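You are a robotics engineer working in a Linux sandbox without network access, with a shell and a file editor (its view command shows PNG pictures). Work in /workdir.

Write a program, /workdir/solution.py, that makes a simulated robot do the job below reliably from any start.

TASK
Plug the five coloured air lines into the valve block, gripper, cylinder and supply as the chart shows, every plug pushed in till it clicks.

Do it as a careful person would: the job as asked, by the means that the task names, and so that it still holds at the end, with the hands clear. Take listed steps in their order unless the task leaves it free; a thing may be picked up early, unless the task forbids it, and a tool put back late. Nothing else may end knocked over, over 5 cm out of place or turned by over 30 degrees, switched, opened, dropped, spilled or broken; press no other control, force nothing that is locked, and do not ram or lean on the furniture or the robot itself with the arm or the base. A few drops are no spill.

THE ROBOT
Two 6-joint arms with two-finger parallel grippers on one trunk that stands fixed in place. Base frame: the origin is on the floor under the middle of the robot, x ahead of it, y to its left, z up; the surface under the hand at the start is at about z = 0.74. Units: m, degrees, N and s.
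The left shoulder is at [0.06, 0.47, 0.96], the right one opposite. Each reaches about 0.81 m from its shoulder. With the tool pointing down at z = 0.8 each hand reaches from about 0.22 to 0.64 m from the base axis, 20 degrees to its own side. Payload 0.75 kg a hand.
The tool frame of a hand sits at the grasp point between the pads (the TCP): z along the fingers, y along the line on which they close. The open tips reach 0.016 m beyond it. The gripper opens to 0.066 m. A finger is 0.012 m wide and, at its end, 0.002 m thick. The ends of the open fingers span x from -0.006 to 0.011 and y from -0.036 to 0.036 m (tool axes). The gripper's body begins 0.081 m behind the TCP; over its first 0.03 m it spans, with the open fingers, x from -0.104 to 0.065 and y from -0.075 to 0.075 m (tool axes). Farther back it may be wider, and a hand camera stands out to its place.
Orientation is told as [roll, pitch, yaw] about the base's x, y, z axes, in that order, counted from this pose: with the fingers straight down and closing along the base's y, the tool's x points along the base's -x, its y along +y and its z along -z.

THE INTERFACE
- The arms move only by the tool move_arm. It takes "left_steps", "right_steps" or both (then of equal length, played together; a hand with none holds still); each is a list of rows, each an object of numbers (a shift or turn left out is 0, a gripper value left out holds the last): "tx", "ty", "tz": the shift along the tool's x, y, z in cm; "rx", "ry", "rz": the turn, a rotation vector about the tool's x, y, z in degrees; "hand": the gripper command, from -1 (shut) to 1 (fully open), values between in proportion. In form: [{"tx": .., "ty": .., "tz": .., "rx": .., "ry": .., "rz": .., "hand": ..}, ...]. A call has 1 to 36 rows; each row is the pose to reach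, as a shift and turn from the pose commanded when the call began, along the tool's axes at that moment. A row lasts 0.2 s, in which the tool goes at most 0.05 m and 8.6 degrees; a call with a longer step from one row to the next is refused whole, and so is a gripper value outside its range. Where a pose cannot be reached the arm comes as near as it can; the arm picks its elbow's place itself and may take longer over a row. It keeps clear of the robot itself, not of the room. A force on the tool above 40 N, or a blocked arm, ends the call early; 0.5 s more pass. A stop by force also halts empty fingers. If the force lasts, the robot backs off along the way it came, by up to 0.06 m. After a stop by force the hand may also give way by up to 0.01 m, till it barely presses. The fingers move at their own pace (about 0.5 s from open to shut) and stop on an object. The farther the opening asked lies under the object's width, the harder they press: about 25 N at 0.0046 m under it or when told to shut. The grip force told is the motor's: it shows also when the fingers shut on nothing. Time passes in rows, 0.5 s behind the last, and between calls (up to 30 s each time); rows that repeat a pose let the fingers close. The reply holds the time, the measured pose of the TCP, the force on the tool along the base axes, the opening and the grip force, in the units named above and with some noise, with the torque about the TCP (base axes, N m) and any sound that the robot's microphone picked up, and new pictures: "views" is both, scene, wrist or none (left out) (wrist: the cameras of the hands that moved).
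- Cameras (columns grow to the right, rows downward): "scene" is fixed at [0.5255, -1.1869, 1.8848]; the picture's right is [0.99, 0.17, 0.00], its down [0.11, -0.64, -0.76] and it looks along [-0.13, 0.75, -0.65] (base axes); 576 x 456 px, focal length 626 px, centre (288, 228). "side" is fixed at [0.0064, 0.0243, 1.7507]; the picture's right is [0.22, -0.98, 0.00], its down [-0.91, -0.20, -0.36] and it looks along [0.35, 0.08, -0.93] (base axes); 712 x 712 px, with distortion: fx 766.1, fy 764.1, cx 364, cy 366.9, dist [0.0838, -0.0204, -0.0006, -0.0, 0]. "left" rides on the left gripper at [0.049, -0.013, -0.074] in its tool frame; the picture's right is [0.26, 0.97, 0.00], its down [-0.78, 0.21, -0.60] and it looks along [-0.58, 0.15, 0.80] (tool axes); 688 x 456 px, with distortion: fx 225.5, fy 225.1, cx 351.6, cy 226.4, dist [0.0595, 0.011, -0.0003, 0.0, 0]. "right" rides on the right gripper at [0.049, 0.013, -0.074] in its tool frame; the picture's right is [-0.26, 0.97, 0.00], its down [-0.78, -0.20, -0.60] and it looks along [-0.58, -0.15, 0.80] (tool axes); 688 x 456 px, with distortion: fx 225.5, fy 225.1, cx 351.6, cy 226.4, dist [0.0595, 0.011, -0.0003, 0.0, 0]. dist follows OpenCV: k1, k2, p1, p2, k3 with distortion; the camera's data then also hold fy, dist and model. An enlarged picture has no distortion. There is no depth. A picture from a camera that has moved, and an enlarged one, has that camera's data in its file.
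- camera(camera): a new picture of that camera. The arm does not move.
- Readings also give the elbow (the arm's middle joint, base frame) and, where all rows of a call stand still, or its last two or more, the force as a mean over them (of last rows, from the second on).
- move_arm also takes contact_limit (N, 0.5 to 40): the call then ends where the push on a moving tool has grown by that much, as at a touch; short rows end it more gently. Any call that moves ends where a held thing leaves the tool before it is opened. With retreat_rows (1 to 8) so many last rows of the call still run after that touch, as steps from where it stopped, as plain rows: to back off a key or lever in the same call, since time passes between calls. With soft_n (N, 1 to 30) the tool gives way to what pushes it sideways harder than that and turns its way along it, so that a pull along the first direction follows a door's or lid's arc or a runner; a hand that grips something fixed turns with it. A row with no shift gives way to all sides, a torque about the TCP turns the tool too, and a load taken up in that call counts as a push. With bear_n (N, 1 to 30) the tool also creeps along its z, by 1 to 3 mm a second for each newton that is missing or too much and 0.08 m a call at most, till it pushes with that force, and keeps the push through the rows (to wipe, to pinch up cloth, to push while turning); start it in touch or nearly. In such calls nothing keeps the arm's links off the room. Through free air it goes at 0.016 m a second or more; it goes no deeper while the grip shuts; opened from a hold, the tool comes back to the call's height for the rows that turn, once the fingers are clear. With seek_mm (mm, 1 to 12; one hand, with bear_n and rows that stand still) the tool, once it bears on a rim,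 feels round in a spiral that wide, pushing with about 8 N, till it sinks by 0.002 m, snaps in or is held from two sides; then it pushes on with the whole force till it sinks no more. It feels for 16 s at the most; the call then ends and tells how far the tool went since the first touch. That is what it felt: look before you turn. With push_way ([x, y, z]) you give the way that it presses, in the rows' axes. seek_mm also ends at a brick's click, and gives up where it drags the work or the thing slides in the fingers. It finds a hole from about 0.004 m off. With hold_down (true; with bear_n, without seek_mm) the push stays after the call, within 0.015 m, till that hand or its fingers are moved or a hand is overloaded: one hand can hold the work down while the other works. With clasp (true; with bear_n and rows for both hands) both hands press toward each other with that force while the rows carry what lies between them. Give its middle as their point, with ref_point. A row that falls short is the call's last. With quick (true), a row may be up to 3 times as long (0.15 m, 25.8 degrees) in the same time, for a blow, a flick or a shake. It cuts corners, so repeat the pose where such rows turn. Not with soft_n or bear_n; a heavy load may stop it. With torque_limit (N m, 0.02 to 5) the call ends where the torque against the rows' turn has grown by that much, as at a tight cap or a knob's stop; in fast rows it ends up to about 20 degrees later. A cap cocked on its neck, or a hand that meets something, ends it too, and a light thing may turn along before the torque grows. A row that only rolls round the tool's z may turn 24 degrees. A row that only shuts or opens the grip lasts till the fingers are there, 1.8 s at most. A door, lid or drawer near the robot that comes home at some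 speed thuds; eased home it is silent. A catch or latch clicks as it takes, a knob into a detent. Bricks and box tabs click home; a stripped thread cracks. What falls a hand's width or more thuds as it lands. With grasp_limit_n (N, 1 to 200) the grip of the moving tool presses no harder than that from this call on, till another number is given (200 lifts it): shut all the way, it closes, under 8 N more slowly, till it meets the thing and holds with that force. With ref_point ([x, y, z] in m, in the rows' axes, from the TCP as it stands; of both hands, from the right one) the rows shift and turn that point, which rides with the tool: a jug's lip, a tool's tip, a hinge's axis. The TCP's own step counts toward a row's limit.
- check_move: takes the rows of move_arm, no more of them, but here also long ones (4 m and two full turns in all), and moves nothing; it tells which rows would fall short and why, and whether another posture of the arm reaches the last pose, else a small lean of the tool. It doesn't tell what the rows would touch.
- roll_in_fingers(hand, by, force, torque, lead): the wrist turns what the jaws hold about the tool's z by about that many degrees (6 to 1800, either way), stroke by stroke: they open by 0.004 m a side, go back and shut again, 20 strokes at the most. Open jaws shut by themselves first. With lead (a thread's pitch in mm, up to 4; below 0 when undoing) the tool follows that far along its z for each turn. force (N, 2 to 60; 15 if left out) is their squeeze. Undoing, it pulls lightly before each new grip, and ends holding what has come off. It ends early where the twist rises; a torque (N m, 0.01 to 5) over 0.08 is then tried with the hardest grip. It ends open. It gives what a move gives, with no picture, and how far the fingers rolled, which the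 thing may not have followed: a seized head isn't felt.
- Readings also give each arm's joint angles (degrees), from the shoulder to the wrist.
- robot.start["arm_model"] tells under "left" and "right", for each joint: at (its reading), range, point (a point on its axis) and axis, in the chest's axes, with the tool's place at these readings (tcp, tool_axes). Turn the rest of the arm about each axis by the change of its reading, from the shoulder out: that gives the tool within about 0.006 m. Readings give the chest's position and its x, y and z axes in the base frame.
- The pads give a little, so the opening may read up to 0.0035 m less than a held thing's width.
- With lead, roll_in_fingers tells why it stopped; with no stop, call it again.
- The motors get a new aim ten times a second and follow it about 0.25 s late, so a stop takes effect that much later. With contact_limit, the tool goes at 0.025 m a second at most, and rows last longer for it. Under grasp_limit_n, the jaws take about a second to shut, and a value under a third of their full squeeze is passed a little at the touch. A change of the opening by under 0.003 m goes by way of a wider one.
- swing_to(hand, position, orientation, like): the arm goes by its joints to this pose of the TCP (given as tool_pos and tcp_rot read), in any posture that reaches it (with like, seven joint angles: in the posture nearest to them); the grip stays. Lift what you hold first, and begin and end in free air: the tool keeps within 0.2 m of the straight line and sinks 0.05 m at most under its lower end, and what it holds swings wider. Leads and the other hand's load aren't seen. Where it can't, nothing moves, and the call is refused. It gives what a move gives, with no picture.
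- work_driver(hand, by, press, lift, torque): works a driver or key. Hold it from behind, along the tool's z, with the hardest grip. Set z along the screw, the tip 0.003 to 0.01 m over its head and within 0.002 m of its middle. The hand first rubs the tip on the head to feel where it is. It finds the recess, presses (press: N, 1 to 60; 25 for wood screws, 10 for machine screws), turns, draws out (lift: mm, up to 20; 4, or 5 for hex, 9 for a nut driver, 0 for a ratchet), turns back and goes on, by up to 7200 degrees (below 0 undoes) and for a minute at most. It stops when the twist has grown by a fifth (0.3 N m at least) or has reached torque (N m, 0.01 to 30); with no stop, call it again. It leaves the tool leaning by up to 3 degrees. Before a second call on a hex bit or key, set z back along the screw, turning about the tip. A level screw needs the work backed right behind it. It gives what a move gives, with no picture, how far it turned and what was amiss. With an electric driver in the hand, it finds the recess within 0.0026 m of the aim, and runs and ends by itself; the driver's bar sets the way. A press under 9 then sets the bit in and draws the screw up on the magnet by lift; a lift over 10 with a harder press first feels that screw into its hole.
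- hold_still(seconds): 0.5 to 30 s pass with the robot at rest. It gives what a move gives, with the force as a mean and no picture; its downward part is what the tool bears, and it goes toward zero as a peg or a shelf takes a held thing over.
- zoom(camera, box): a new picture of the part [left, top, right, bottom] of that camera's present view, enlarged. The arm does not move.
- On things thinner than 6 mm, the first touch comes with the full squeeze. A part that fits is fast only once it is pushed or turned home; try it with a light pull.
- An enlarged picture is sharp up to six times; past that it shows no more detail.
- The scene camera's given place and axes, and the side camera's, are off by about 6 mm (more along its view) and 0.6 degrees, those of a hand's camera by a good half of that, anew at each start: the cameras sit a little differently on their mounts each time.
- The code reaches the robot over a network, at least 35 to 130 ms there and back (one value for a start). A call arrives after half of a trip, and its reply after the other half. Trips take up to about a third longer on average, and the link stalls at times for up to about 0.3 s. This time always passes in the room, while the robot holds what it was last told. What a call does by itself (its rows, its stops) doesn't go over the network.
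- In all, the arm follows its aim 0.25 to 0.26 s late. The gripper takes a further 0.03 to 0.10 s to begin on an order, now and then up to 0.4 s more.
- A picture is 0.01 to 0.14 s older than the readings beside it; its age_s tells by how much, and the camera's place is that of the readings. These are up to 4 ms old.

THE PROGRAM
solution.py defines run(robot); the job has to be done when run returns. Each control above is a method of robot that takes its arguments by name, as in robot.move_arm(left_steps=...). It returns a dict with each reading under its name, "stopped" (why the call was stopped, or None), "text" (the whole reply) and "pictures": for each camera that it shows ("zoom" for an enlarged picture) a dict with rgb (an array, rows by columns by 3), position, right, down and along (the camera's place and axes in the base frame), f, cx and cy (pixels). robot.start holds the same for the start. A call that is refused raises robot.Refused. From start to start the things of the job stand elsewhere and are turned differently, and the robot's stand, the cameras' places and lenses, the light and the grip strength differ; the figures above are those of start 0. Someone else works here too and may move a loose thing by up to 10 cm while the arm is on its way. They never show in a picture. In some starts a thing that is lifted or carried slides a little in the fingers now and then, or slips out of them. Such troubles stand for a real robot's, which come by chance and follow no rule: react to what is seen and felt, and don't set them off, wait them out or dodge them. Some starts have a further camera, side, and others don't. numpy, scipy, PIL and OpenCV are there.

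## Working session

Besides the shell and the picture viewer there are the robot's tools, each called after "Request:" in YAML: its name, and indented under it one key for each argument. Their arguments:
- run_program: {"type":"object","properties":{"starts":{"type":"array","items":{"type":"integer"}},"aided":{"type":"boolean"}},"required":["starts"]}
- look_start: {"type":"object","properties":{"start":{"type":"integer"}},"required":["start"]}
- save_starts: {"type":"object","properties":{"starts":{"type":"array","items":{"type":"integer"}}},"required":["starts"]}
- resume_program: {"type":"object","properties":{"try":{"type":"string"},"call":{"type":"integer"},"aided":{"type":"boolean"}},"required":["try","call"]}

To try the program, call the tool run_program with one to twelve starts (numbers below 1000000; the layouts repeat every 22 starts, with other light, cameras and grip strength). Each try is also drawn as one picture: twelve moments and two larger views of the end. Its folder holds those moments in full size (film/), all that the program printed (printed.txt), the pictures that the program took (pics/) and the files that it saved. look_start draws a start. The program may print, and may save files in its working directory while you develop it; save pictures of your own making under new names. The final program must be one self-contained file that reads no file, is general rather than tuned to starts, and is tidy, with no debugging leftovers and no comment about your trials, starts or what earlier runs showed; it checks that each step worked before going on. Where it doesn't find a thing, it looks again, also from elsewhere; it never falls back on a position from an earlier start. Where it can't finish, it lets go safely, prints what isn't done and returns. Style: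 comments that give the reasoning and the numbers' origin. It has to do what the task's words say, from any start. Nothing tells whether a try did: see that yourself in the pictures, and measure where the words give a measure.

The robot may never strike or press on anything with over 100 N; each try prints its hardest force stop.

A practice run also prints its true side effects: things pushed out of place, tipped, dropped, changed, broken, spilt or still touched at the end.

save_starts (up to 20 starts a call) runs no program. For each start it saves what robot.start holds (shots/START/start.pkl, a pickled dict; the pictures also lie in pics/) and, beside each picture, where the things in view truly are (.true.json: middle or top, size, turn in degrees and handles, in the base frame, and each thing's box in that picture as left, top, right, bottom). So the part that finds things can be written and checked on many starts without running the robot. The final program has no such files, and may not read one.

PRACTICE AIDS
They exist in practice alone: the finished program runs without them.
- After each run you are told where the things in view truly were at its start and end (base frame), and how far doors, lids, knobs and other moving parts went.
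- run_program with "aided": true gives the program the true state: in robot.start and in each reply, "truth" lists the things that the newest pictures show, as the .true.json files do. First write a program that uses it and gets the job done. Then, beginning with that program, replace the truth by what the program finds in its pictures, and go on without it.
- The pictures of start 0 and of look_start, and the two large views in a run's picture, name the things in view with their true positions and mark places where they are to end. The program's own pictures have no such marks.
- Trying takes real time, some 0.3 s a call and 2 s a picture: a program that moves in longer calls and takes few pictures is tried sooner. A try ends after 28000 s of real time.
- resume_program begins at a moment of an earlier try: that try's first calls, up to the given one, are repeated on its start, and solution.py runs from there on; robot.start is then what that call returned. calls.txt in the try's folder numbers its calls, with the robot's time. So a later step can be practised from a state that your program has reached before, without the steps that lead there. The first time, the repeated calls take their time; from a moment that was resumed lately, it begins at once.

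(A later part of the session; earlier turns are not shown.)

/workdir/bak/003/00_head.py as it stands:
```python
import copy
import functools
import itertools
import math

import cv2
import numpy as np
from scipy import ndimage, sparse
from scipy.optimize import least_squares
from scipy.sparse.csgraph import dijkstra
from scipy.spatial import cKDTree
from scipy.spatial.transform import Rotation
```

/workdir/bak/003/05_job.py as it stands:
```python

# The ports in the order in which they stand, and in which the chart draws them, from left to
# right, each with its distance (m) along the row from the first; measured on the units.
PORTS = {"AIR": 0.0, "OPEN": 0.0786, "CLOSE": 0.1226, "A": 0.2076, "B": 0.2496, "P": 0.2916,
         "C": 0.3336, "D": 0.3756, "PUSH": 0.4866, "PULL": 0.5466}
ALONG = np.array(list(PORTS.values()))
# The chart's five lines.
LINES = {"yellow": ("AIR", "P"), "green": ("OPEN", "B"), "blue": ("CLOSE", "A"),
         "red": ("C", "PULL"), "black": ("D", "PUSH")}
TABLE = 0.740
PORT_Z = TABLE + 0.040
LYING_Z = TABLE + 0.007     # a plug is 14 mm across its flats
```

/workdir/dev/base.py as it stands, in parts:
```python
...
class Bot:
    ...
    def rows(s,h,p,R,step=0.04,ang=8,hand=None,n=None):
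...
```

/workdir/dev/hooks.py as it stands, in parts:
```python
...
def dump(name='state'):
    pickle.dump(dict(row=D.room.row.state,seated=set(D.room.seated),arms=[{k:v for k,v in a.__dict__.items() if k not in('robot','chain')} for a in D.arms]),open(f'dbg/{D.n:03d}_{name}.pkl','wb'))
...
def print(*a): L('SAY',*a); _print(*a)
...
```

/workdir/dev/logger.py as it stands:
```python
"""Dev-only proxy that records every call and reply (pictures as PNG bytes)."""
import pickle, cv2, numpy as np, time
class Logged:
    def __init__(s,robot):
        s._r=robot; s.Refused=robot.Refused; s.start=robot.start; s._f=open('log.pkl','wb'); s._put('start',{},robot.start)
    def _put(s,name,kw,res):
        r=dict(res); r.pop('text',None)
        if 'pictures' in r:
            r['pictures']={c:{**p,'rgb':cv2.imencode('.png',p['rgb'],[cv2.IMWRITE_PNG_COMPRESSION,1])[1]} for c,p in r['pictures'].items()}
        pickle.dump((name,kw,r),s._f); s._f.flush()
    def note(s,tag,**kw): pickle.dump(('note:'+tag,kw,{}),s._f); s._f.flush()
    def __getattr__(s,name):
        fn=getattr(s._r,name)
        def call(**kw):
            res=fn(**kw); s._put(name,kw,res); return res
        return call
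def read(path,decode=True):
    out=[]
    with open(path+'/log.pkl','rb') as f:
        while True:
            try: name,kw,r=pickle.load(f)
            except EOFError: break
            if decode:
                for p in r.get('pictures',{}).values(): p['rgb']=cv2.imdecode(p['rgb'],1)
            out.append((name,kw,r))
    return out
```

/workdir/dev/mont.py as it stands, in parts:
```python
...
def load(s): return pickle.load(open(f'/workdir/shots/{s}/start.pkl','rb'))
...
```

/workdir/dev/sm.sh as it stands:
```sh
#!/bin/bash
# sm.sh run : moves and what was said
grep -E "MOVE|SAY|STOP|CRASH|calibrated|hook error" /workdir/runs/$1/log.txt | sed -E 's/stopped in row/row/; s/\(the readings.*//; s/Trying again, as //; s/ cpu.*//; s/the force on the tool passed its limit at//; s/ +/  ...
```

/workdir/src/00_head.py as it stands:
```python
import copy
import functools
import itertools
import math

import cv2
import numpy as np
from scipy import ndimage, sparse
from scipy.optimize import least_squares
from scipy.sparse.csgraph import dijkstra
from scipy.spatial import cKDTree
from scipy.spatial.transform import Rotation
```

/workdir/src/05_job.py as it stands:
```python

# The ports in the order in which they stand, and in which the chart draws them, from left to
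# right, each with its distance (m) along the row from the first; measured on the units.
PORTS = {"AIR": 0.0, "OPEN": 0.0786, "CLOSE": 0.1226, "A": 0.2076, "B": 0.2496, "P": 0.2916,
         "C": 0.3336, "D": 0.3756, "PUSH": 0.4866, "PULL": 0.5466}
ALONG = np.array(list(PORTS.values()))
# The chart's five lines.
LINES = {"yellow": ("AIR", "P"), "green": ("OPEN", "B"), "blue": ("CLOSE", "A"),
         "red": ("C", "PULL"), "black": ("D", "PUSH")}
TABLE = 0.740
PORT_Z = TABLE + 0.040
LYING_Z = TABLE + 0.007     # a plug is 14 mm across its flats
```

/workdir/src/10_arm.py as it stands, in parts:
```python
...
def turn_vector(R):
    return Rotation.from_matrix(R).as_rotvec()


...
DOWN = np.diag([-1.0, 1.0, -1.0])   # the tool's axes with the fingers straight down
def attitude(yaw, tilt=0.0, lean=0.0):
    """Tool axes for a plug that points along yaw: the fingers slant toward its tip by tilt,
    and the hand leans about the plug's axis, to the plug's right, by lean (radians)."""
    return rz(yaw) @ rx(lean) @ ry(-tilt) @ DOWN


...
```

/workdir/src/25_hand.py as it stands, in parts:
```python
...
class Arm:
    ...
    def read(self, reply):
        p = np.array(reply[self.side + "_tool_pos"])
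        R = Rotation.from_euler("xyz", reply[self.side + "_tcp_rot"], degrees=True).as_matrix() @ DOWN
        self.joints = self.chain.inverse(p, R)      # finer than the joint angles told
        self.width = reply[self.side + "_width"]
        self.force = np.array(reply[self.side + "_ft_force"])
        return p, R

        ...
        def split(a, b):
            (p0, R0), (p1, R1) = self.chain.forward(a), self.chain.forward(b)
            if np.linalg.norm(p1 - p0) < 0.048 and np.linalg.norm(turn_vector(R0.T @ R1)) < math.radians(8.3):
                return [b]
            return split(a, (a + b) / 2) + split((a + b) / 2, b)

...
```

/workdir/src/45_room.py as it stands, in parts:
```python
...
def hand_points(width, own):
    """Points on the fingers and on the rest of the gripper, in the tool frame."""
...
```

```bash
cd /workdir; cat dev/lib.py; python3 - <<'E'
import pickle,numpy as np
s=pickle.load(open('shots/0/start.pkl','rb'))
m=s['arm_model']['right']
for k,v in m.items(): print(k,np.round(np.array(v),3).tolist())
print(s['text'][:3000])
E
```

```text
"""exec all src parts into this namespace"""
import glob,sys
sys.path.insert(0,'/workdir/dev')
for _f in sorted(glob.glob('/workdir/src/*.py')): exec(compile(open(_f).read(),_f,'exec'))
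from logger import read
def save(name,im):
    cv2.imwrite('/workdir/v/'+name+'.png',np.clip(im,0,255).astype(np.uint8)[...,::-1] if im.ndim==3 else np.clip(im,0,255).astype(np.uint8))
def tile(ims,cols,w=None):
    ims=[np.clip(i,0,255).astype(np.uint8) for i in ims]; ims=[np.dstack([i]*3) if i.ndim==2 else i for i in ims]
    if w: ims=[cv2.resize(i,(w,round(i.shape[0]*w/i.shape[1])),interpolation=cv2.INTER_AREA if w<i.shape[1] else cv2.INTER_CUBIC) for i in ims]
    H=max(i.shape[0] for i in ims);W=max(i.shape[1] for i in ims)
    ims=[cv2.copyMakeBorder(i,0,H-i.shape[0],0,W-i.shape[1],cv2.BORDER_CONSTANT) for i in ims]
    ims+=[np.zeros((H,W,3),np.uint8)]*(-len(ims)%cols)
    return np.vstack([np.hstack(ims[i:i+cols]) for i in range(0,len(ims),cols)])
np.set_printoptions(precision=2,suppress=True,linewidth=170)
class Fake:
    def __init__(s,start): s.start=start; s.pic=None
    def zoom(s,**kw): return {'pictures':{'zoom':s.pic}}
def replay(run):
    """arms and the list of (arm, view, note) of a logged run"""
    L=read('/workdir/runs/'+run); fk=Fake(L[0][2]); A={h:Arm(fk,h) for h in('left','right')}; out=[]
    for n,kw,r in L:
        if n=='zoom': fk.pic=r['pictures']['zoom']; tr=r.get('truth')
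        if n=='note:look':
            a=A[kw['h']]; a.width=kw['width']; v=a.look([0,0,1,1]); v.what=kw['what']; v.arm=a; v.truth=tr; v.width=kw['width']; out.append(v)
    return A,out,L
def repose(v):
    a=v.arm; v.place,v.axes=a.camera(v.joints); v.tool=p,R=a.pose(v.joints); v.seen=uncovered(v,[finger(v.width,s)@R.T+p for s in(1,-1)])
exec(open('/workdir/dev/viz.py').read())
import pickle,os,json
def looks(run):
    """Views of a hooked run, by my call number"""
    d='/workdir/runs/'+run; out={}; files=sorted(glob.glob(d+'/pics/*_zoom.png'),key=lambda f:int(os.path.basename(f).split('_')[0]))
    with open(d+'/looks.pkl','rb') as f:
        for png in files:
            try: l=pickle.load(f)
            except EOFError: break
            l['png']=png; out[l['n']]=l
    return out
def view_of(l):
    v=View(dict(rgb=cv2.imread(l['png'])[...,::-1],f=l['f'],cx=l['centre'][0],cy=l['centre'][1]),l['place'],l['axes'])
    v.joints,v.tool,v.n,v.truth=l['joints'],l['tool'],l['n'],l['truth']; p,R=v.tool
    v.seen=uncovered(v,[finger(l['width'],s)@R.T+p for s in(1,-1)]); return v
def state_of(run,n):
    """arms, room and survey views at the scene made at call n"""
    d='/workdir/runs/'+run; S=pickle.load(open(f'{d}/dbg/{n:03d}_state.pkl','rb'))
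    fk=Fake(pickle.load(open('/workdir/shots/0/start.pkl','rb'))); arms=[]
    for dd in S['arms']:
        a=Arm(fk,dd['side']); a.__dict__.update(dd); arms.append(a)
    room=Room(); room.row=Row(*S['row']); room.seated=S['seated']
    line=[l for l in open(d+'/log.txt') if ' scene ' in l and int(l[1:].split()[0])==n][0]
    LK=looks(run); ns=eval(line[line.index('scene [')+6:line.index(']',line.index('scene ['))+1])
    return arms,room,[view_of(LK[k]) for k in ns]
at [56.17, 38.1, 0.0, 40.03, 0.0, 102.86, 55.78]
range [[-175.0, 175.0], [-104.0, 70.0], [0.0, 0.0], [2.0, 178.0], [-175.0, 175.0], [-105.0, 126.0], [-175.0, 175.0]]
point [[0.06, -0.47, -0.048], [0.06, -0.47, 0.0], [0.06, -0.47, 0.0], [0.189, -0.277, 0.199], [0.298, -0.115, 0.24], [0.353, -0.033, 0.261], [0.352, -0.035, 0.156]]
axis [[0.0, 0.0, 1.0], [-0.831, 0.557, 0.0], [0.0, 0.0, 0.0], [-0.831, 0.557, 0.0], [0.545, 0.813, 0.206], [-0.831, 0.557, -0.0], [-0.01, -0.014, -1.0]]Traceback (most recent call last):
    return bound(*args, **kwds)
numpy._core._exceptions._UFuncOutputCastingError: Cannot cast ufunc 'multiply' output from dtype('float64') to dtype('bool') with casting rule 'same_kind'

During handling of the above exception, another exception occurred:

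Traceback (most recent call last):
  File "<stdin>", line 4, in <module>
numpy._core._exceptions._UFuncOutputCastingError: Cannot cast ufunc 'multiply' output from dtype('float64') to dtype('bool') with casting rule 'same_kind'
```

```bash
cd /workdir; cp solution.py /tmp/sol_dev.py; cat > solution.py <<'E'
def run(robot):
    s=robot.start
    print({k:v for k,v in s.items() if k.startswith('right') or k.startswith('left')})
    r=robot.check_move(right_steps=[{"tz":z} for z in (1,2,3,4,5)])
    print(r['text'][:1500])
    r=robot.move_arm(right_steps=[{"tz":z} for z in (1,2,2.9)])
    print(r['text'][:1800])
    r=robot.move_arm(right_steps=[{"tz":z} for z in (0.5,1,1.5)],views='both')
    print(r['text'][:1800])
E
```

```text
(no output)
```

Request:
resume_program:
  try: "014_start0"
  call: 299

```text
start 0: the program ran to its end; ended at 434 s after 3 calls; force stops 2, the hardest at 41 N; side effects: none; picture: runs/015_start0/film.png
truly, at the start (base frame, m): red air line middle [0.243, 0.086, 0.743]; red hose plug middle [0.259, 0.322, 0.747], turned -13.0 degrees; red hose plug middle [0.227, -0.151, 0.747], turned -12.0 degrees; blue air line middle [0.32, 0.213, 0.743]; blue hose plug middle [0.339, 0.45, 0.747], turned -12.0 degrees; blue hose plug middle [0.301, -0.023, 0.747], turned -13.0 degrees; yellow air line middle [0.411, 0.201, 0.743]; yellow hose plug middle [0.373, 0.436, 0.747], turned 4.0 degrees; yellow hose plug middle [0.45, -0.033, 0.747], turned 5.0 degrees; black air line middle [0.441, 0.01, 0.743]; black hose plug middle [0.451, 0.247, 0.747], turned -6.0 degrees; black hose plug middle [0.424, -0.227, 0.747], turned -11.0 degrees; green air line middle [0.468, 0.162, 0.743]; green hose plug middle [0.442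, 0.397, 0.747], turned -3.0 degrees; green hose plug middle [0.494, -0.074, 0.747], turned -2.0 degrees; air line chart middle [0.706, 0.021, 0.873], turned -91.0 degrees
truly, at the end (base frame, m): red air line middle [0.299, -0.034, 0.752]; red hose plug middle [0.489, 0.058, 0.78], turned 62.0 degrees; red hose plug middle [0.226, -0.232, 0.747], turned 5.0 degrees; blue air line middle [0.32, 0.214, 0.743]; blue hose plug middle [0.336, 0.45, 0.747], turned -10.0 degrees; blue hose plug middle [0.301, -0.023, 0.747], turned -3.0 degrees; yellow air line middle [0.405, 0.202, 0.743]; yellow hose plug middle [0.37, 0.436, 0.747], turned 8.0 degrees; yellow hose plug middle [0.401, -0.033, 0.747], turned -98.0 degrees; black air line middle [0.401, -0.017, 0.757]; black hose plug middle [0.489, 0.017, 0.779], turned 66.0 degrees; black hose plug middle [0.489, -0.095, 0.779], turned -126.0 degrees; green air line middle [0.45, 0.173, 0.761]; green hose plug middle [0.489, 0.312, 0.78], turned -3.0 degrees; green hose plug middle [0.489, 0.142, 0.78], turned -104.0 degrees; model finger middle [0.355, -0.4, 0.769], turned -90.0 degrees
truly, parts that move: model forearm turns from 0 (shut) to 120 (open) degrees: 120 at the start, 120 to 120 on the way, 120 at the end
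{'left_tool_pos': [0.2461, 0.4627, 1.0457], 'left_tcp_rot': [2.8, 0.7, 1.3], 'left_ft_force': [5.0, -0.4, 2.0], 'left_ft_torque': [-0.09, 0.17, 0.02], 'left_width': 0.0659, 'left_finger_force': 0.1, 'left_joint angles': [5.2, -32.4, 0.0, 122.4, -2.7, 91.0, 6.4], 'left_elbow': [-0.0501, 0.4808, 1.2456], 'right_tool_pos': [0.2332, -0.1885, 0.8221], 'right_tcp_rot': [1.8, -18.6, -69.8], 'right_ft_force': [0.4, 1.1, 4.5], 'right_ft_torque': [-0.21, 0.16, -0.08], 'right_width': 0.026, 'right_finger_force': 0.0, 'right_joint angles': [66.8, 19.5, 0.0, 115.3, -16.4, 58.7, 146.5], 'right_elbow': [0.1213, -0.3229, 1.222], 'right hand out of reach, approached as far as the arm can': "row 14 (row 14: the arm would meet the robot's body; short by 0.006 m and 1.0 degrees)", "right joints allow a turn about the tool's z of": [20.0, -320.0]}
every row is in reach
time_s: 432.6
left_tool_pos: [0.246, 0.4627, 1.0456]
left_tcp_rot: [2.8, 0.7, 1.3]
left_ft_force: [3.8, 0.1, 1.5]
left_ft_torque: [-0.06, 0.16, -0.01]
left_width: 0.0659
left_finger_force: 0.1
left_joint angles: [5.2, -32.4, 0.0, 122.4, -2.7, 91.0, 6.4]
left_elbow: [-0.0501, 0.4808, 1.2456]
right_tool_pos: [0.2359, -0.195, 0.7941]
right_tcp_rot: [1.8, -18.6, -69.4]
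right_ft_force: [0.5, 2.7, 4.6]
right_ft_torque: [-0.24, 0.08, -0.1]
right_width: 0.026
right_finger_force: 0.1
right_joint angles: [66.1, 22.8, 0.0, 117.2, -17.8, 53.5, 147.5]
right_elbow: [0.1296, -0.3096, 1.2135]
right joints allow a turn about the tool's z of: [20.0, -320.0]
chest position: [-0.0001, -0.0001, 0.9602]
chest axes: [[1.0, 0.0, 0.0], [0.0, 1.0, 0.0], [0.0, 0.0, 1.0]]
stops so far: 2, the hardest at 41 N
time_s: 433.8
left_tool_pos: [0.246, 0.4627, 1.0456]
left_tcp_rot: [2.8, 0.7, 1.3]
left_ft_force: [3.6, 0.2, 2.2]
left_ft_torque: [-0.06, 0.13, 0.01]
left_width: 0.0659
left_finger_force: 0.1
left_joint angles: [5.2, -32.4, 0.0, 122.4, -2.7, 91.0, 6.4]
left_elbow: [-0.0501, 0.4808, 1.2456]
right_tool_pos: [0.238, -0.1992, 0.7796]
right_tcp_rot: [1.8, -18.7, -69.5]
right_ft_force: [0.6, 2.7, 4.6]
right_ft_torque: [-0.29, 0.14, -0.1]
right_width: 0.026
right_finger_force: 0.0
right_joint angles: [65.5, 24.7, 0.0, 118.1, -18.6, 50.9, 148.2]
right_elbow: [0.1351, -0.306, 1.2087]
right joints allow a turn about the tool's z of: [10.0, -40.0]
chest position: [-0.0001, -0.0001, 0.9602]
chest axes: [[1.0, 0.0, 0.0], [0.0, 1.0, 0.0], [0.0, 0.0, 1.0]]
stops so far: 2, the hardest at 41 N
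```

```bash
cd /workdir; ls runs/015_start0 runs/015_start0/pics | head -30
```

```text
runs/015_start0:
calls.txt
film
film.png
pics
printed.txt
solution.py

runs/015_start0/pics:
344_right.json
344_right.png
344_scene.json
344_scene.png
```

View /workdir/runs/015_start0/pics/344_scene.png

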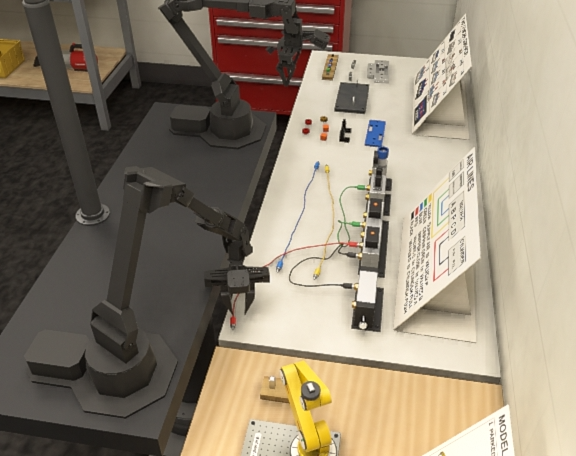

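```bash
cd /workdir; cat src/00_head.py src/05_job.py src/10_arm.py > solution.py; cat >> solution.py <<'E'
import pickle,re,time
def run(robot):
    s=robot.start; out=[]
    for side in ('right','left'):
        p0=np.array(s[side+'_tool_pos']); R0=Rotation.from_euler('xyz',s[side+'_tcp_rot'],degrees=True).as_matrix()@DOWN
        own=1 if side=='left' else -1
        for y,z,yaw,tilt,lean in [(0.2,0.757,-80,20,0),(0.2,0.757,80,20,0),(0.2,0.757,0,20,0),(0.2,0.757,0,0,0),(0.2,0.757,90,0,0),(0.2,0.80,90,0,0),(0.2,0.85,90,0,0),(0.2,0.9,90,0,0),(0.0,0.757,80,20,0),(0.0,0.757,-80,20,0),(0.35,0.757,80,20,0),(0.45,0.757,80,20,0),(0.2,0.757,80,20,15),(0.2,0.757,80,20,-15),(0.2,0.757,-80,20,15),(0.2,0.757,-80,20,-15),(0.2,0.757,45,20,0),(0.2,0.757,-45,20,0),(0.2,0.757,120,20,0)][:19 if side=='right' else 3]:
            R=attitude(*np.radians([-own*-yaw if own>0 else yaw,tilt,lean])); rows=[]
            xs=np.r_[0.36,np.arange(0.30,0.13,-0.005)[:35]]
            for x in xs:
                p=np.array([x,y*own,z]); rows.append(dict(zip(("tx","ty","tz","rx","ry","rz"),map(float,[*(100*(p-p0)@R0),*np.degrees(turn_vector(R0.T@R))]))))
            t=time.time(); r=robot.check_move(**{side+'_steps':rows})
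            out.append((side,y,z,yaw,tilt,lean,xs,r['text']))
            print(side,y,z,yaw,tilt,lean,round(time.time()-t,2),r['text'][:170].replace('\n',' | '))
    print(r.keys()); print(r['text'])
    pickle.dump(out,open('probe.pkl','wb'))
E
```

```text
(no output)
```

Request:
run_program:
  starts: [0]

```text
start 0: the program ran to its end; ended at 2 s after 22 calls; force stops 0; side effects: none; picture: runs/016_start0/film.png
truly, at the start (base frame, m): red air line middle [0.243, 0.086, 0.743]; red hose plug middle [0.259, 0.322, 0.747], turned -13.0 degrees; red hose plug middle [0.227, -0.151, 0.747], turned -12.0 degrees; blue air line middle [0.32, 0.213, 0.743]; blue hose plug middle [0.339, 0.45, 0.747], turned -12.0 degrees; blue hose plug middle [0.301, -0.023, 0.747], turned -13.0 degrees; yellow air line middle [0.411, 0.201, 0.743]; yellow hose plug middle [0.373, 0.436, 0.747], turned 4.0 degrees; yellow hose plug middle [0.45, -0.033, 0.747], turned 5.0 degrees; black air line middle [0.441, 0.01, 0.743]; black hose plug middle [0.451, 0.247, 0.747], turned -6.0 degrees; black hose plug middle [0.424, -0.227, 0.747], turned -11.0 degrees; green air line middle [0.468, 0.162, 0.743]; green hose plug middle [0.442, 0.397, 0.747], turned -3.0 degrees; green hose plug middle [0.494, -0.074, 0.747], turned -2.0 degrees; air line chart middle [0.706, 0.021, 0.873], turned -91.0 degrees
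truly, at the end (base frame, m): red air line middle [0.243, 0.086, 0.743]; red hose plug middle [0.259, 0.322, 0.747], turned -13.0 degrees; red hose plug middle [0.227, -0.151, 0.747], turned -12.0 degrees; blue air line middle [0.32, 0.213, 0.743]; blue hose plug middle [0.339, 0.45, 0.747], turned -12.0 degrees; blue hose plug middle [0.301, -0.023, 0.747], turned -13.0 degrees; yellow air line middle [0.411, 0.201, 0.743]; yellow hose plug middle [0.373, 0.436, 0.747], turned 4.0 degrees; yellow hose plug middle [0.45, -0.033, 0.747], turned 5.0 degrees; black air line middle [0.441, 0.01, 0.743]; black hose plug middle [0.451, 0.247, 0.747], turned -6.0 degrees; black hose plug middle [0.424, -0.227, 0.747], turned -11.0 degrees; green air line middle [0.468, 0.162, 0.743]; green hose plug middle [0.442, 0.397, 0.747], turned -3.0 degrees; green hose plug middle [0.494, -0.074, 0.747], turned -2.0 degrees; air line chart middle [0.706, 0.021, 0.873], turned -91.0 degrees
uld fall short: row 12, 13, 14, 15, 16, 17, 18, 19, 20, 21, 22, 23, 24, 25, 26, 27, 28, 29, 30, 31, 32, 33, 34, 35 (row 12: the arm would meet the robot's bo
right 0.2 0.757 80 20 15 0.74 right hand would fall short: row 17, 18, 19, 20, 21, 22, 23, 24, 25, 26, 27, 28, 29, 30, 31, 32, 33, 34, 35 (row 17: the arm would meet the robot's body; short by 0.005 m
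right 0.2 0.757 80 20 -15 1.3 right hand would fall short: row 8, 9, 10, 11, 12, 13, 14, 15, 16, 17, 18, 19, 20, 21, 22, 23, 24, 25, 26, 27, 28, 29, 30, 31, 32, 33, 34, 35 (row 8: the arm would meet t
right 0.2 0.757 -80 20 15 0.72 right hand would fall short: row 8, 9, 10, 11, 12, 13, 14, 15, 16, 17, 18, 19, 20, 21, 22, 23, 24, 25, 26, 27, 28, 29, 30, 31, 32, 33, 34, 35 (row 8: the arm would meet t
right 0.2 0.757 -80 20 -15 0.72 right hand would fall short: row 17, 18, 19, 20, 21, 22, 23, 24, 25, 26, 27, 28, 29, 30, 31, 32, 33, 34, 35 (row 17: the arm would meet the robot's body; short by 0.005 m
right 0.2 0.757 45 20 0 1.3 right hand would fall short: row 11, 12, 13, 14, 15, 16, 17, 18, 19, 20, 21, 22, 23, 24, 25, 26, 27, 28, 29, 30, 31, 32, 33, 34, 35 (row 11: the arm would meet the robot'
right 0.2 0.757 -45 20 0 0.91 right hand would fall short: row 11, 12, 13, 14, 15, 16, 17, 18, 19, 20, 21, 22, 23, 24, 25, 26, 27, 28, 29, 30, 31, 32, 33, 34, 35 (row 11: the arm would meet the robot'
right 0.2 0.757 120 20 0 0.78 right hand would fall short: row 16, 17, 18, 19, 20, 21, 22, 23, 24, 25, 26, 27, 28, 29, 30, 31, 32, 33, 34, 35 (row 16: the arm would meet the robot's body; short by 0.0
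left 0.2 0.757 -80 20 0 1.05 left hand would fall short: row 12, 13, 14, 15, 16, 17, 18, 19, 20, 21, 22, 23, 24, 25, 26, 27, 28, 29, 30, 31, 32, 33, 34, 35 (row 12: the arm would meet the robot's bod
left 0.2 0.757 80 20 0 0.6 left hand would fall short: row 12, 13, 14, 15, 16, 17, 18, 19, 20, 21, 22, 23, 24, 25, 26, 27, 28, 29, 30, 31, 32, 33, 34, 35 (row 12: the arm would meet the robot's bod
left 0.2 0.757 0 20 0 0.62 left hand would fall short: row 10, 11, 12, 13, 14, 15, 16, 17, 18, 19, 20, 21, 22, 23, 24, 25, 26, 27, 28, 29, 30, 31, 32, 33, 34, 35 (row 10: the arm would meet the rob
dict_keys(['stopped', 'text', 'left hand would fall short', 'pictures'])
left hand would fall short: row 10, 11, 12, 13, 14, 15, 16, 17, 18, 19, 20, 21, 22, 23, 24, 25, 26, 27, 28, 29, 30, 31, 32, 33, 34, 35 (row 10: the arm would meet the robot's body; short by 0.004 m and 0.0 degrees; no clear posture reaches the last pose from here)
```

```bash
cd /workdir/dev; cat > /tmp/p.py <<'E'
exec(open('/workdir/dev/lib.py').read())
import re
out=pickle.load(open('/workdir/runs/016_start0/probe.pkl','rb'))
for side,y,z,yaw,tilt,lean,xs,text in out:
    own=1 if side=='left' else -1
    m=re.search(r'\(row (\d+): (.*?); short by ([\d.]+)',text)
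    if not m: print(side,y,z,yaw,tilt,lean,text[:80]); continue
    k=int(m.group(1)); x=xs[k-1]+float(m.group(3))
    R=attitude(*np.radians([yaw,tilt,lean])); p=np.array([x,y*own,z])
    f,r=hand_points(0.066,own); P=np.vstack([f,r])@R.T+p
    print(side,y,z,yaw,tilt,lean,'row',k,m.group(2)[:30],'x=%.3f'%x,'short',m.group(3),'minx hand %.3f at z %.3f'%(P[:,0].min(),P[P[:,0].argmin(),2]), 'wrist',p-0.2*R[:,2])
E
python3 /tmp/p.py
```

```text
right 0.2 0.757 -80 20 0 row 12 the arm would meet the robot's x=0.256 short 0.006 minx hand 0.173 at z 0.840 wrist [ 0.24 -0.13  0.94]
right 0.2 0.757 80 20 0 row 12 the arm would meet the robot's x=0.256 short 0.006 minx hand 0.173 at z 0.840 wrist [ 0.24 -0.27  0.94]
right 0.2 0.757 0 20 0 row 10 the arm would meet the robot's x=0.265 short 0.005 minx hand 0.176 at z 0.815 wrist [ 0.2  -0.2   0.94]
right 0.2 0.757 0 0 0 row 17 the arm would meet the robot's x=0.233 short 0.008 minx hand 0.169 at z 0.842 wrist [ 0.23 -0.2   0.96]
right 0.2 0.757 90 0 0 row 13 the arm would meet the robot's x=0.249 short 0.004 minx hand 0.174 at z 0.852 wrist [ 0.25 -0.2   0.96]
right 0.2 0.8 90 0 0 row 17 the arm would meet the robot's x=0.231 short 0.006 minx hand 0.156 at z 0.895 wrist [ 0.23 -0.2   1.  ]
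right 0.2 0.85 90 0 0 every row is in reach
right 0.2 0.9 90 0 0 every row is in reach
right 0.0 0.757 80 20 0 row 12 the arm would meet the robot's x=0.256 short 0.006 minx hand 0.173 at z 0.840 wrist [ 0.24 -0.07  0.94]
right 0.0 0.757 -80 20 0 row 1 joint 2 at its end (1 is at th x=0.378 short 0.018 minx hand 0.295 at z 0.840 wrist [0.37 0.07 0.94]
right 0.35 0.757 80 20 0 row 12 the arm would meet the robot's x=0.256 short 0.006 minx hand 0.173 at z 0.840 wrist [ 0.24 -0.42  0.94]
right 0.45 0.757 80 20 0 row 12 the arm would meet the robot's x=0.256 short 0.006 minx hand 0.173 at z 0.840 wrist [ 0.24 -0.52  0.94]
right 0.2 0.757 80 20 15 row 17 the arm would meet the robot's x=0.230 short 0.005 minx hand 0.167 at z 0.837 wrist [ 0.27 -0.28  0.94]
right 0.2 0.757 80 20 -15 row 8 the arm would meet the robot's x=0.277 short 0.007 minx hand 0.176 at z 0.818 wrist [ 0.22 -0.26  0.94]
right 0.2 0.757 -80 20 15 row 8 the arm would meet the robot's x=0.276 short 0.006 minx hand 0.175 at z 0.818 wrist [ 0.22 -0.14  0.94]
right 0.2 0.757 -80 20 -15 row 17 the arm would meet the robot's x=0.230 short 0.005 minx hand 0.167 at z 0.837 wrist [ 0.27 -0.12  0.94]
right 0.2 0.757 45 20 0 row 11 the arm would meet the robot's x=0.258 short 0.003 minx hand 0.169 at z 0.840 wrist [ 0.21 -0.25  0.94]
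right 0.2 0.757 -45 20 0 row 11 the arm would meet the robot's x=0.258 short 0.003 minx hand 0.169 at z 0.840 wrist [ 0.21 -0.15  0.94]
right 0.2 0.757 120 20 0 row 16 the arm would meet the robot's x=0.235 short 0.005 minx hand 0.173 at z 0.880 wrist [ 0.27 -0.26  0.94]
left 0.2 0.757 -80 20 0 row 12 the arm would meet the robot's x=0.255 short 0.005 minx hand 0.172 at z 0.840 wrist [0.24 0.27 0.94]
left 0.2 0.757 80 20 0 row 12 the arm would meet the robot's x=0.256 short 0.006 minx hand 0.173 at z 0.840 wrist [0.24 0.13 0.94]
left 0.2 0.757 0 20 0 row 10 the arm would meet the robot's x=0.264 short 0.004 minx hand 0.175 at z 0.815 wrist [0.2  0.2  0.94]
```

```bash
cd /workdir; cp /tmp/sol_dev.py solution.py; for r in 1 2; do echo == $r; dev/sm.sh 014_start$r 62 | sed -E 's/ t\/l//; s/w\/a //'; done
```

```text
== 1
[ 35 59] calibrated [504.3 192.7 6.3] rms 0.29 [8, 8]
[ 44 72] MOVE black plug right [ -31.8 -610.9] -90 [20. 10.] [22. -3.] -> PUSH
[ 78 115] MOVE black plug right [ -22.2 -135.1] 102 [ 20. -28.] [22. -3.] -> D
[111 158] MOVE green plug left [-120.1 -39.1] 90 [20. 0.] [22. -3.] -> OPEN
[139 194] MOVE green plug right [-118.8 -488.2] -80 [12. 20.] [18. 1.] -> B
[170 234] MOVE blue plug left [-112.7 37.9] 102 [20. 0.] [22. -3.] -> CLOSE
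[200 274] MOVE blue hose right [ -50.9 -323. ] -42 [5. 0.] [14. 0.] -> [-195. -275.]
[224 305] MOVE blue plug right [ -79.4 -315.4] -10 [ 28. -10.] [22. -3.] -> A
[259 347] MOVE red plug right [-235.2 -123.7] 88 [20. 0.] [22. -3.] -> C
[290 386] MOVE red plug right [-269.5 -654.5] -90 [20. 0.] [22. -3.] -> PULL
[303 407] SAY the fingers did not close on the red plug alone.
[312 419] MOVE red plug right [-268.7 -654.7] -90 [20. 0.] [22. -3.] -> PULL
[325 437] SAY the fingers did not close on the red plug alone.
[335 451] MOVE red hose right [-270.6 -610.2] -84 [5. 0.] [14. 0.] -> [-270. -575.]
[348 471] SAY the fingers did not close on the red hose alone.
[360 487] MOVE yellow plug right [-177.5 -573. ] -83 [20. 0.] [22. -3.] -> P
[393 528] MOVE yellow plug left [-179.9 -112.5] 40 [ 20. -28.] [22. -3.] -> AIR
[399 539] STOP row 2 (left hand): 40 N 
[409 552] MOVE yellow plug left [-179.3 -111.7] 40 [ 20. -28.] [22. -3.] -> AIR
[415 564] STOP row 2 (left hand): 40 N 
[425 577] MOVE yellow hose right [-212.4 -141. ] 41 [5. 0.] [14. 0.] -> [-270. -125.]
[434 590] SAY the fingers did not close on the yellow hose alone.
[446 605] MOVE red plug right [-271.2 -608.9] -95 [20. 0.] [22. -3.] -> PULL
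[456 621] SAY the fingers did not close on the red plug alone.
[466 634] MOVE yellow hose left [-226.7 -146.4] 42 [5. 0.] [14. 0.] -> [-270. -95.]
[493 669] MOVE yellow plug left [-211.9 -81.1] 15 [20. 0.] [22. -3.] -> AIR
[521 702] MOVE red plug right [-271.5 -565.2] -100 [20. 0.] [22. -3.] -> PULL
[530 716] SAY the fingers did not close on the red plug alone.
[540 730] MOVE red plug right [-273.9 -564.4] -100 [20. 0.] [22. -3.] -> PULL
[550 746] SAY the fingers did not close on the red plug alone.
[560 759] MOVE red hose right [-267.3 -521.1] -101 [5. 0.] [14. 0.] -> [-255. -485.]
[585 795] MOVE red plug right [-267.1 -525. ] -95 [20. 0.] [22. -3.] -> PULL
[595 811] SAY the fingers did not close on the red plug alone.
[605 824] MOVE red plug right [-266.7 -525.3] -95 [20. 0.] [22. -3.] -> PULL
[615 841] SAY the fingers did not close on the red plug alone.
[625 854] MOVE red hose right [-265. -476.3] -90 [5. 0.] [14. 0.] -> [-270. -455.]
[650 888] MOVE red plug right [-262.6 -498.6] -85 [20. 0.] [22. -3.] -> PULL
[660 904] SAY the fingers did not close on the red plug alone.
[670 918] MOVE red plug right [-262. -498.9] -85 [20. 0.] [22. -3.] -> PULL
[680 934] SAY the fingers did not close on the red plug alone.
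[690 947] MOVE red hose right [-266.9 -450.6] -81 [5. 0.] [14. 0.] -> [-270. -425.]
[715 982] MOVE red plug right [-267.7 -470.7] -80 [20. 0.] [22. -3.] -> PULL
[725 998] SAY the fingers did not close on the red plug alone.
[735 1011] MOVE red plug right [-272.3 -472.8] -80 [20. 0.] [22. -3.] -> PULL
[746 1027] SAY the fingers did not close on the red plug alone.
[756 1040] MOVE red hose right [-280. -426.2] -79 [5. 0.] [14. 0.] -> [-270. -395.]
[784 1079] MOVE red plug right [-279.4 -449.2] -87 [20. 0.] [22. -3.] -> PULL
[797 1097] SAY the fingers did not close on the red plug alone.
[807 1110] MOVE red plug right [-287. -451.] -88 [20. 0.] [22. -3.] -> PULL
[820 1129] SAY the fingers did not close on the red plug alone.
[830 1142] MOVE red hose right [-285.5 -407.4] -84 [5. 0.] [14. 0.] -> [-270. -350.]
[858 1181] MOVE red plug right [-282.8 -404.5] -88 [20. 0.] [22. -3.] -> PULL
[871 1200] SAY the fingers did not close on the red plug alone.
[881 1213] MOVE red plug right [-282.2 -405.5] -85 [20. 0.] [22. -3.] -> PULL
[894 1232] SAY the fingers did not close on the red plug alone.
[904 1245] MOVE red hose right [-286.5 -359.1] -83 [5. 0.] [14. 0.] -> [-270. -275.]
[932 1285] MOVE red plug right [-287.2 -329.3] -90 [20. 0.] [22. -3.] -> PULL
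[945 1302] SAY the fingers did not close on the red plug alone.
[955 1315] MOVE red plug right [-287.1 -329.3] -90 [20. 0.] [22. -3.] -> PULL
[968 1333] SAY the fingers did not close on the red plug alone.
[978 1347] MOVE red hose left [-287.6 -283.3] -96 [5. 0.] [14. 0.] -> [-270. -170.]
[988 1361] SAY the fingers did not close on the red hose alone.
== 2
[ 35 68] calibrated [500.1 348.6 5.9] rms 0.25 [7, 8]
[ 44 82] MOVE green plug left [-103.9 39.4] 78 [20. 0.] [22. -3.] -> OPEN
[ 72 118] MOVE green plug right [ -48.3 -443.6] -75 [20. 10.] [22. -3.] -> B
[104 158] MOVE yellow plug right [-170. -527.2] -100 [ 12. -28.] [22. -3.] -> P
[127 188] STOP row 1 (right hand): the arm was blocked; the commanded pose is now the measured one
[140 199] STOP row 1 (right hand): the arm was blocked; the commanded pose is now the measured one
[163 223] MOVE yellow plug left [-13.5 18. ] 45 [ 28. -20.] [22. -7.] -> AIR
[168 234] STOP row 2 (left hand): 47 N 
[178 247] MOVE yellow plug left [-13.4 17.5] 45 [ 28. -20.] [22. -7.] -> AIR
[184 260] STOP row 2 (left hand): 40 N 
[194 274] MOVE yellow hose left [-44. -15.3] 54 [ 5. -12.] [14. 0.] -> [-135. -65.]
[203 288] STOP row 1 (left hand): 49 N 
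[204 288] SAY the fingers did not close on the yellow hose alone.
[216 302] MOVE black plug right [-102.7 -561.8] -91 [20. 0.] [22. -3.] -> PUSH
[243 337] MOVE black plug left [-149.6 -85.6] 86 [ 20. -10.] [22. -3.] -> D
[245 344] SAY the black plug is not where it was seen.
[255 357] MOVE black plug left [-149.8 -85.7] 89 [ 20. -10.] [22. -3.] -> D
[258 365] SAY the black plug is not where it was seen.
[268 379] MOVE black hose right [-140. -295.] 106 [ 5. -12.] [14. 0.] -> [-150. -515.]
[292 411] MOVE black plug right [-146.6 -319.4] 70 [20. 0.] [22. -3.] -> D
[332 457] MOVE yellow hose left [-68.3 -29.7] -133 [5. 0.] [14. 0.] -> [-150. -80.]
[339 469] STOP row 2 (left hand): 40 N 
[351 485] MOVE blue plug left [-228.8 -72.4] 90 [20. 0.] [22. -3.] -> CLOSE
[382 524] MOVE blue plug left [-223.3 -497.5] -95 [28. 0.] [22. -3.] -> A
[394 542] STOP row 1 (left hand): 40 N 
[395 543] SAY the fingers did not close on the blue plug alone.
[405 556] MOVE blue plug left [-223.3 -498.5] -95 [28. 0.] [22. -3.] -> A
[441 601] MOVE red plug right [-175.3 -603.8] -85 [20. 0.] [22. -3.] -> PULL
[476 642] MOVE red plug left [-207.3 -155.3] 98 [ 28. -28.] [22. -3.] -> C
[491 666] STOP row 3 (left hand): 57 N 
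[507 690] MOVE red plug left [-161.1 -157.2] 94 [ 20. -10.] [22. -3.] -> C
[547 737] MOVE yellow hose left [-82.2 -41.4] -138 [5. 0.] [14. 0.] -> [-165. -95.]
[557 753] STOP row 1 (left hand): 40 N 
[573 774] MOVE yellow hose left [-83.2 -40.4] -135 [5. 0.] [14. 0.] -> [-165. -95.]
[582 789] STOP row 2 (left hand): 40 N 
[594 805] MOVE yellow hose left [-103.9 -61.2] -131 [20. 12.] [14. 0.] -> [-195. -110.]
[600 818] STOP row 2 (left hand): 40 N 
[610 832] MOVE yellow hose left [-152. -136.9] 70 [5. 0.] [14. 0.] -> [-180. -200.]
[619 845] STOP row 2 (left hand): 41 N 
[631 860] MOVE yellow hose left [-156.3 -151.4] 74 [5. 0.] [14. 0.] -> [-165. -230.]
[638 872] STOP row 2 (left hand): 40 N 
[650 886] MOVE yellow hose left [-163.1 -185.5] 86 [5. 0.] [14. 0.] -> [-180. -260.]
[658 900] STOP row 2 (left hand): 40 N 
[668 913] MOVE yellow hose left [-160.5 -166.1] 75 [5. 0.] [14. 0.] -> [-195. -335.]
[677 927] STOP row 1 (left hand): 51 N 
[678 928] SAY the fingers did not close on the yellow hose alone.
[690 943] MOVE yellow hose right [-161.2 -210.6] 102 [ 20. -22.] [14. 0.] -> [-150. -320.]
[714 975] MOVE yellow plug left [-75.6 -47.3] 40 [20. 0.] [22. -3.] -> AIR
[744 1010] MOVE green hose left [-151.1 -289. ] 36 [5. 0.] [14. 0.] -> [-255. -35.]
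[753 1024] STOP row 1 (left hand): 40 N 
[769 1043] MOVE green hose left [-152.3 -287.7] 40 [5. 0.] [14. 0.] -> [-225. -320.]
[778 1057] STOP row 1 (left hand): 40 N 
[779 1058] SAY the fingers did not close on the green hose alone.
[791 1072] MOVE green hose left [-176. -304.3] -21 [5. 0.] [14. 0.] -> [-270. -275.]
[794 1079] SAY the green hose is not where it was seen.
[804 1091] MOVE green hose left [ -80.8 -271.5] -176 [ 5. 22.] [14. 0.] -> [-240. -275.]
[813 1108] STOP row 2 (left hand): 47 N 
[825 1124] MOVE green hose left [-175.3 -271.2] -109 [5. 0.] [14. 0.] -> [-270. -140.]
[850 1160] MOVE green plug left [-138. -213.5] -10 [ 20. -10.] [22. -3.] -> B
[860 1175] STOP row 2 (left hand): 40 N 
[870 1187] MOVE green plug left [-137.5 -213.5] -10 [ 20. -10.] [22. -3.] -> B
[877 1199] STOP row 2 (left hand): 40 N 
```

```bash
cd /workdir; python3 - <<'E'
import re,glob,numpy as np
pre=[];fin=[]
for f in sorted(glob.glob('runs/01[24]_start*/log.txt')):
    L=open(f).read().split('\n'); side=None; rows=[]
    for i,l in enumerate(L):
        if 'MOVE' in l: side=l.split('MOVE')[1].split()[2]; kind=l.split('MOVE')[1].split()[1]
        if (' hover like' in l or ' hose moved' in l) and 'settle' in L[i+1] and 'settle' in L[i+2]:
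            g=lambda s:[list(map(float,x.split())) for x in re.findall(r'\[([-\d. ]+)\]',s[10:])]
            a,b=g(L[i+1]),g(L[i+2]); n1=int(L[i+1][1:].split()[0]); n2=int(L[i+2][1:].split()[0])
            rows.append(f"{side[0]}{kind[0]}:{a[1][2]:.0f}>{b[1][2]:.0f}({b[0][2]:+.1f},{n2-n1})")
    print(f.split('/')[1],' '.join(rows[:26]))
E
```

```text
Traceback (most recent call last):
  File "<stdin>", line 10, in <module>
TypeError: 'NoneType' object is not subscriptable
```

```bash
cd /workdir; python3 - <<'E'
import re,glob,numpy as np
for f in sorted(glob.glob('runs/014_start*/log.txt')):
    L=open(f).read().split('\n'); side=None; rows=[]
    for i,l in enumerate(L):
        if ' MOVE ' in l: side=l.split('MOVE')[1].split()[2]; kind=l.split('MOVE')[1].split()[1]
        if side and (' hover like' in l or ' hose moved' in l) and 'settle' in L[i+1] and 'settle' in L[i+2]:
            g=lambda s:[list(map(float,x.split())) for x in re.findall(r'\[([-\d. ]+)\]',s[10:])]
            a,b=g(L[i+1]),g(L[i+2]); n1=int(L[i+1][1:].split()[0]); n2=int(L[i+2][1:].split()[0])
            if abs(b[0][2])<5: rows.append(f"{side[0]}{kind[0]}:{a[1][2]:.0f}>{b[1][2]:.0f}({b[0][2]:+.1f},{n2-n1})")
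    print(f.split('/')[1],' '.join(rows[:17]))
E
sed -n '/^\[104 /,/^\[163 /p' runs/014_start2/log.txt | sed -E 's/ +/ /g' | cut -c1-150
```

```text
014_start0 rp:4>14(+1.8,4) lp:4>29(+3.2,4) lp:6>30(+1.1,4) lp:4>29(+2.0,4) rh:4>14(+3.3,4) lp:5>6(-0.2,1) lp:5>26(+1.3,4) lp:5>22(+1.2,4) lp:4>22(+1.5,4) lp:4>4(+0.8,2) lp:4>26(+1.2,4) lp:4>6(-0.2,1) lp:4>19(+1.1,3) lh:5>6(+1.8,4) lh:3>32(+3.9,4) lh:4>15(+1.8,4) lh:5>20(+1.9,4)
014_start1 rp:3>19(+1.4,4) rp:3>11(+4.7,4) lp:3>6(+0.8,1) rp:5>20(+2.2,4) lp:-7>14(+0.8,2) rh:4>21(+1.8,4) rp:3>20(+2.6,4) rp:5>14(+2.1,4) rp:3>14(+1.2,3) rh:4>16(+3.1,4) lh:3>14(+2.2,4) lp:5>5(+1.0,1) rh:3>28(+3.3,4)
014_start11 lp:-6>10(+1.8,4) rp:2>11(+1.0,1) lp:4>18(+2.6,4) lp:5>7(-0.2,1) rp:4>5(+2.8,4) lp:4>14(+1.3,4) rp:-7>10(+1.9,4) rp:5>7(+0.7,1) rp:4>5(+0.7,1) lh:-5>12(+4.0,4) lp:-6>11(+1.5,4) rp:4>14(+2.2,4) lp:4>10(+2.7,4)
014_start2 lp:5>14(+1.1,2) rp:4>18(+1.7,4) rp:4>18(+3.1,4) lh:4>29(+2.9,4) rp:4>8(+0.3,1) rh:4>6(+1.4,4) rp:4>4(+1.8,4) lp:4>32(+1.9,4) lp:-8>16(+2.1,4) lp:-6>12(+2.1,4) rp:4>4(-0.3,1) lp:-6>23(+2.5,4) lh:4>31(+2.3,4) lh:4>33(+3.1,4) rh:4>-4(+3.4,4) lp:5>6(+1.3,4) lh:4>28(+3.0,4)
014_start3 lp:3>8(+1.1,1) rp:4>27(+3.6,4) rp:4>9(+0.7,1) lp:-7>7(+2.0,4) rp:5>-0(+2.7,4) rp:-7>7(+0.8,1) lp:4>8(+1.0,1) rp:4>6(+0.3,1) rp:4>5(+0.1,2) lh:4>16(+3.8,4) rp:5>30(+3.0,4) rp:4>9(+1.1,2) rp:-7>13(+3.2,4) lh:-6>13(+2.7,4) lp:5>8(+2.0,4) rh:2>10(+1.8,4) rh:-6>16(+2.4,4)
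014_start4 lp:4>4(-0.1,1) rp:4>10(+0.8,2) rp:4>14(+1.1,2) lp:3>25(+3.1,4) lp:-8>18(+2.7,4) lp:4>4(-0.0,1) rp:4>10(+0.6,1) rp:4>8(+0.7,1) rp:4>7(+1.1,1) lp:5>-6(+0.7,3) rh:4>24(+1.9,4) lp:4>7(+1.0,1) lh:4>19(+2.3,4) lp:5>4(-0.3,1)
014_start6 lp:4>6(+0.3,1) rp:4>10(+0.7,1) lp:3>17(+4.3,4) rp:3>7(+0.1,1) rp:5>7(+0.2,1) rp:-8>10(+1.7,4) lp:4>10(+1.2,1) rh:4>8(+0.8,1) lp:-7>16(+2.5,4) rp:5>5(+0.0,1) rp:4>5(-0.8,1)
014_start7 rp:4>8(+0.2,1) lp:3>11(+1.3,4) rp:4>9(+1.0,1) rp:4>9(+0.5,1) lp:4>22(+2.7,4) rp:4>7(+1.0,1) rp:5>6(+0.1,1) rp:4>9(+0.9,1) rp:4>12(+2.2,4) rp:4>8(+0.3,1) lp:4>22(+1.9,4)
[104 158] scene [97, 99, 102, 104] yel:LL430 gre:SS430 blu:LL430 red:LL430 bla:LL425
[104 158] MOVE yellow plug right [-170. -527.2] -100 t/l [ 12. -28.] w/a [22. -3.] -> P cpu 0.73
[107 166] hover like 0.94 share 0.90 moved [-0.2 0.4 -0.4] [-1.6 0.3 1.4] vs truth [ 1. 5.8 -0.4]
[108 167] settle [ 0.9 -0.4 -0.9] F [2. 1.2 3.7]
[112 171] settle [ 3.1 -0.8 3.1] F [ 2.8 -4. 17.9]
[113 172] grip 0.00 -> 13.90 tip z 5.56 F [ 2.4 -3.9 18.6]
[115 174] hold share 0.79 [ -1.8 -0.1 -13.9] [ 0.1 12.4 0.4] vs truth [ 0.9 6.2 -0.3]
[118 179] hold share 0.79 [ -1.7 -0. -14.1] [-0.1 12.3 1.3] vs truth [-2. 7.6 1.5]
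[118 179] port P fit 0.96 [1. 1.5 0.4]
[120 182] settle [ 0.9 0.2 -1.1] F [ 3.1 4. -7.1]
[120 182] push from [-3.1 0.2 -1.1] [ 0.1 -0.2 -0.2]
[121 182] at [-1. 0.4 0.6] F [-16.2 -17. 5.6] w 13.40
[122 183] at [ 1.7 1.4 -1.1] F [-20. -18.4 5.5] w 13.40
[123 184] at [ 3.5 3. -3.3] F [-27. -20.2 6.4] w 13.30
[124 185] at [ 3.7 3.2 -3.4] F [-16.2 -8.1 2.9] w 13.20
[125 186] at [ 3.9 3.4 -3.8] F [-21.7 -8.1 4.7] w 13.20
[126 186] at [ 4.1 3.5 -4.1] F [-25.2 -11.2 5.3] w 13.20
[127 188] STOP stopped in row 1 (right hand): the arm was blocked; the commanded pose is now the measured one
[127 188] at [ 4.4 3.3 -4.6] F [8.7 8.9 1.1] w 13.20
[127 188] pushed False
[131 191] hold share 0.80 [ -2.3 -0.1 -13.5] [-0. 10.3 1.2] vs truth [-1.7 7.5 0.6]
[131 191] port P fit 0.96 [0.5 1.1 0.2]
[133 193] settle [ 0.1 0. -0.5] F [3. 3. 3.7]
[133 193] push from [-3.9 -0. -0.5] [ 0.3 -0.2 -0.2]
[134 194] at [-0.2 1.3 -0.5] F [-16.2 -16.6 4.3] w 13.10
[135 195] at [ 2.2 1.7 -0.6] F [-22.2 -18.3 7. ] w 13.10
[136 196] at [ 3.8 2.7 -2. ] F [-27.8 -20.6 6.7] w 13.10
[137 196] at [ 4.5 3.2 -2.2] F [-28.8 -19.9 7.6] w 12.90
[138 197] at [ 4.7 3.5 -2.5] F [-22.3 -8.7 6.9] w 12.90
[139 198] at [ 4.8 3.5 -2.7] F [-22. -6.4 6.6] w 13.00
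[140 199] STOP stopped in row 1 (right hand): the arm was blocked; the commanded pose is now the measured one
[140 199] at [ 5.4 3.6 -4. ] F [8.3 9.6 2.4] w 12.90
[140 199] pushed False
[144 202] hold share 0.81 [ -2.9 -0.1 -13.1] [-0. 8.9 0.8] vs truth [-1.8 7.4 1.2]
[144 202] port P fit 0.95 [0.2 1.1 0.1]
[146 205] settle [-0.7 0.3 -0.8] F [2.9 2.1 3.2]
[146 205] push from [-4.7 0.3 -0.8] [-0. 0. 0.1]
[147 206] at [-0.8 1.7 0.5] F [-15.2 -17.4 3.4] w 13.00
[148 206] at [ 1.1 1.7 -0.7] F [-10.9 -7.2 2.6] w 12.90
[149 207] at [ 3.4 1.9 -0.6] F [-25.3 -18.2 4.2] w 12.90
[150 208] at [ 4. 1.9 -0.6] F [-27. -16.8 4.1] w 12.90
[151 209] heard snap
[151 209] at [ 7.7 1.7 -0.5] F [-22.3 -10. 3.3] w 12.90
[151 209] pushed True
[153 211] grip 24.00 -> 23.80 tip z 43.14 F [-12.5 -12.7 -0.4]
[163 223] scene [156, 158, 161, 163] yel:SL430 gre:SS430 blu:LL430 red:LL430 bla:LL435
```

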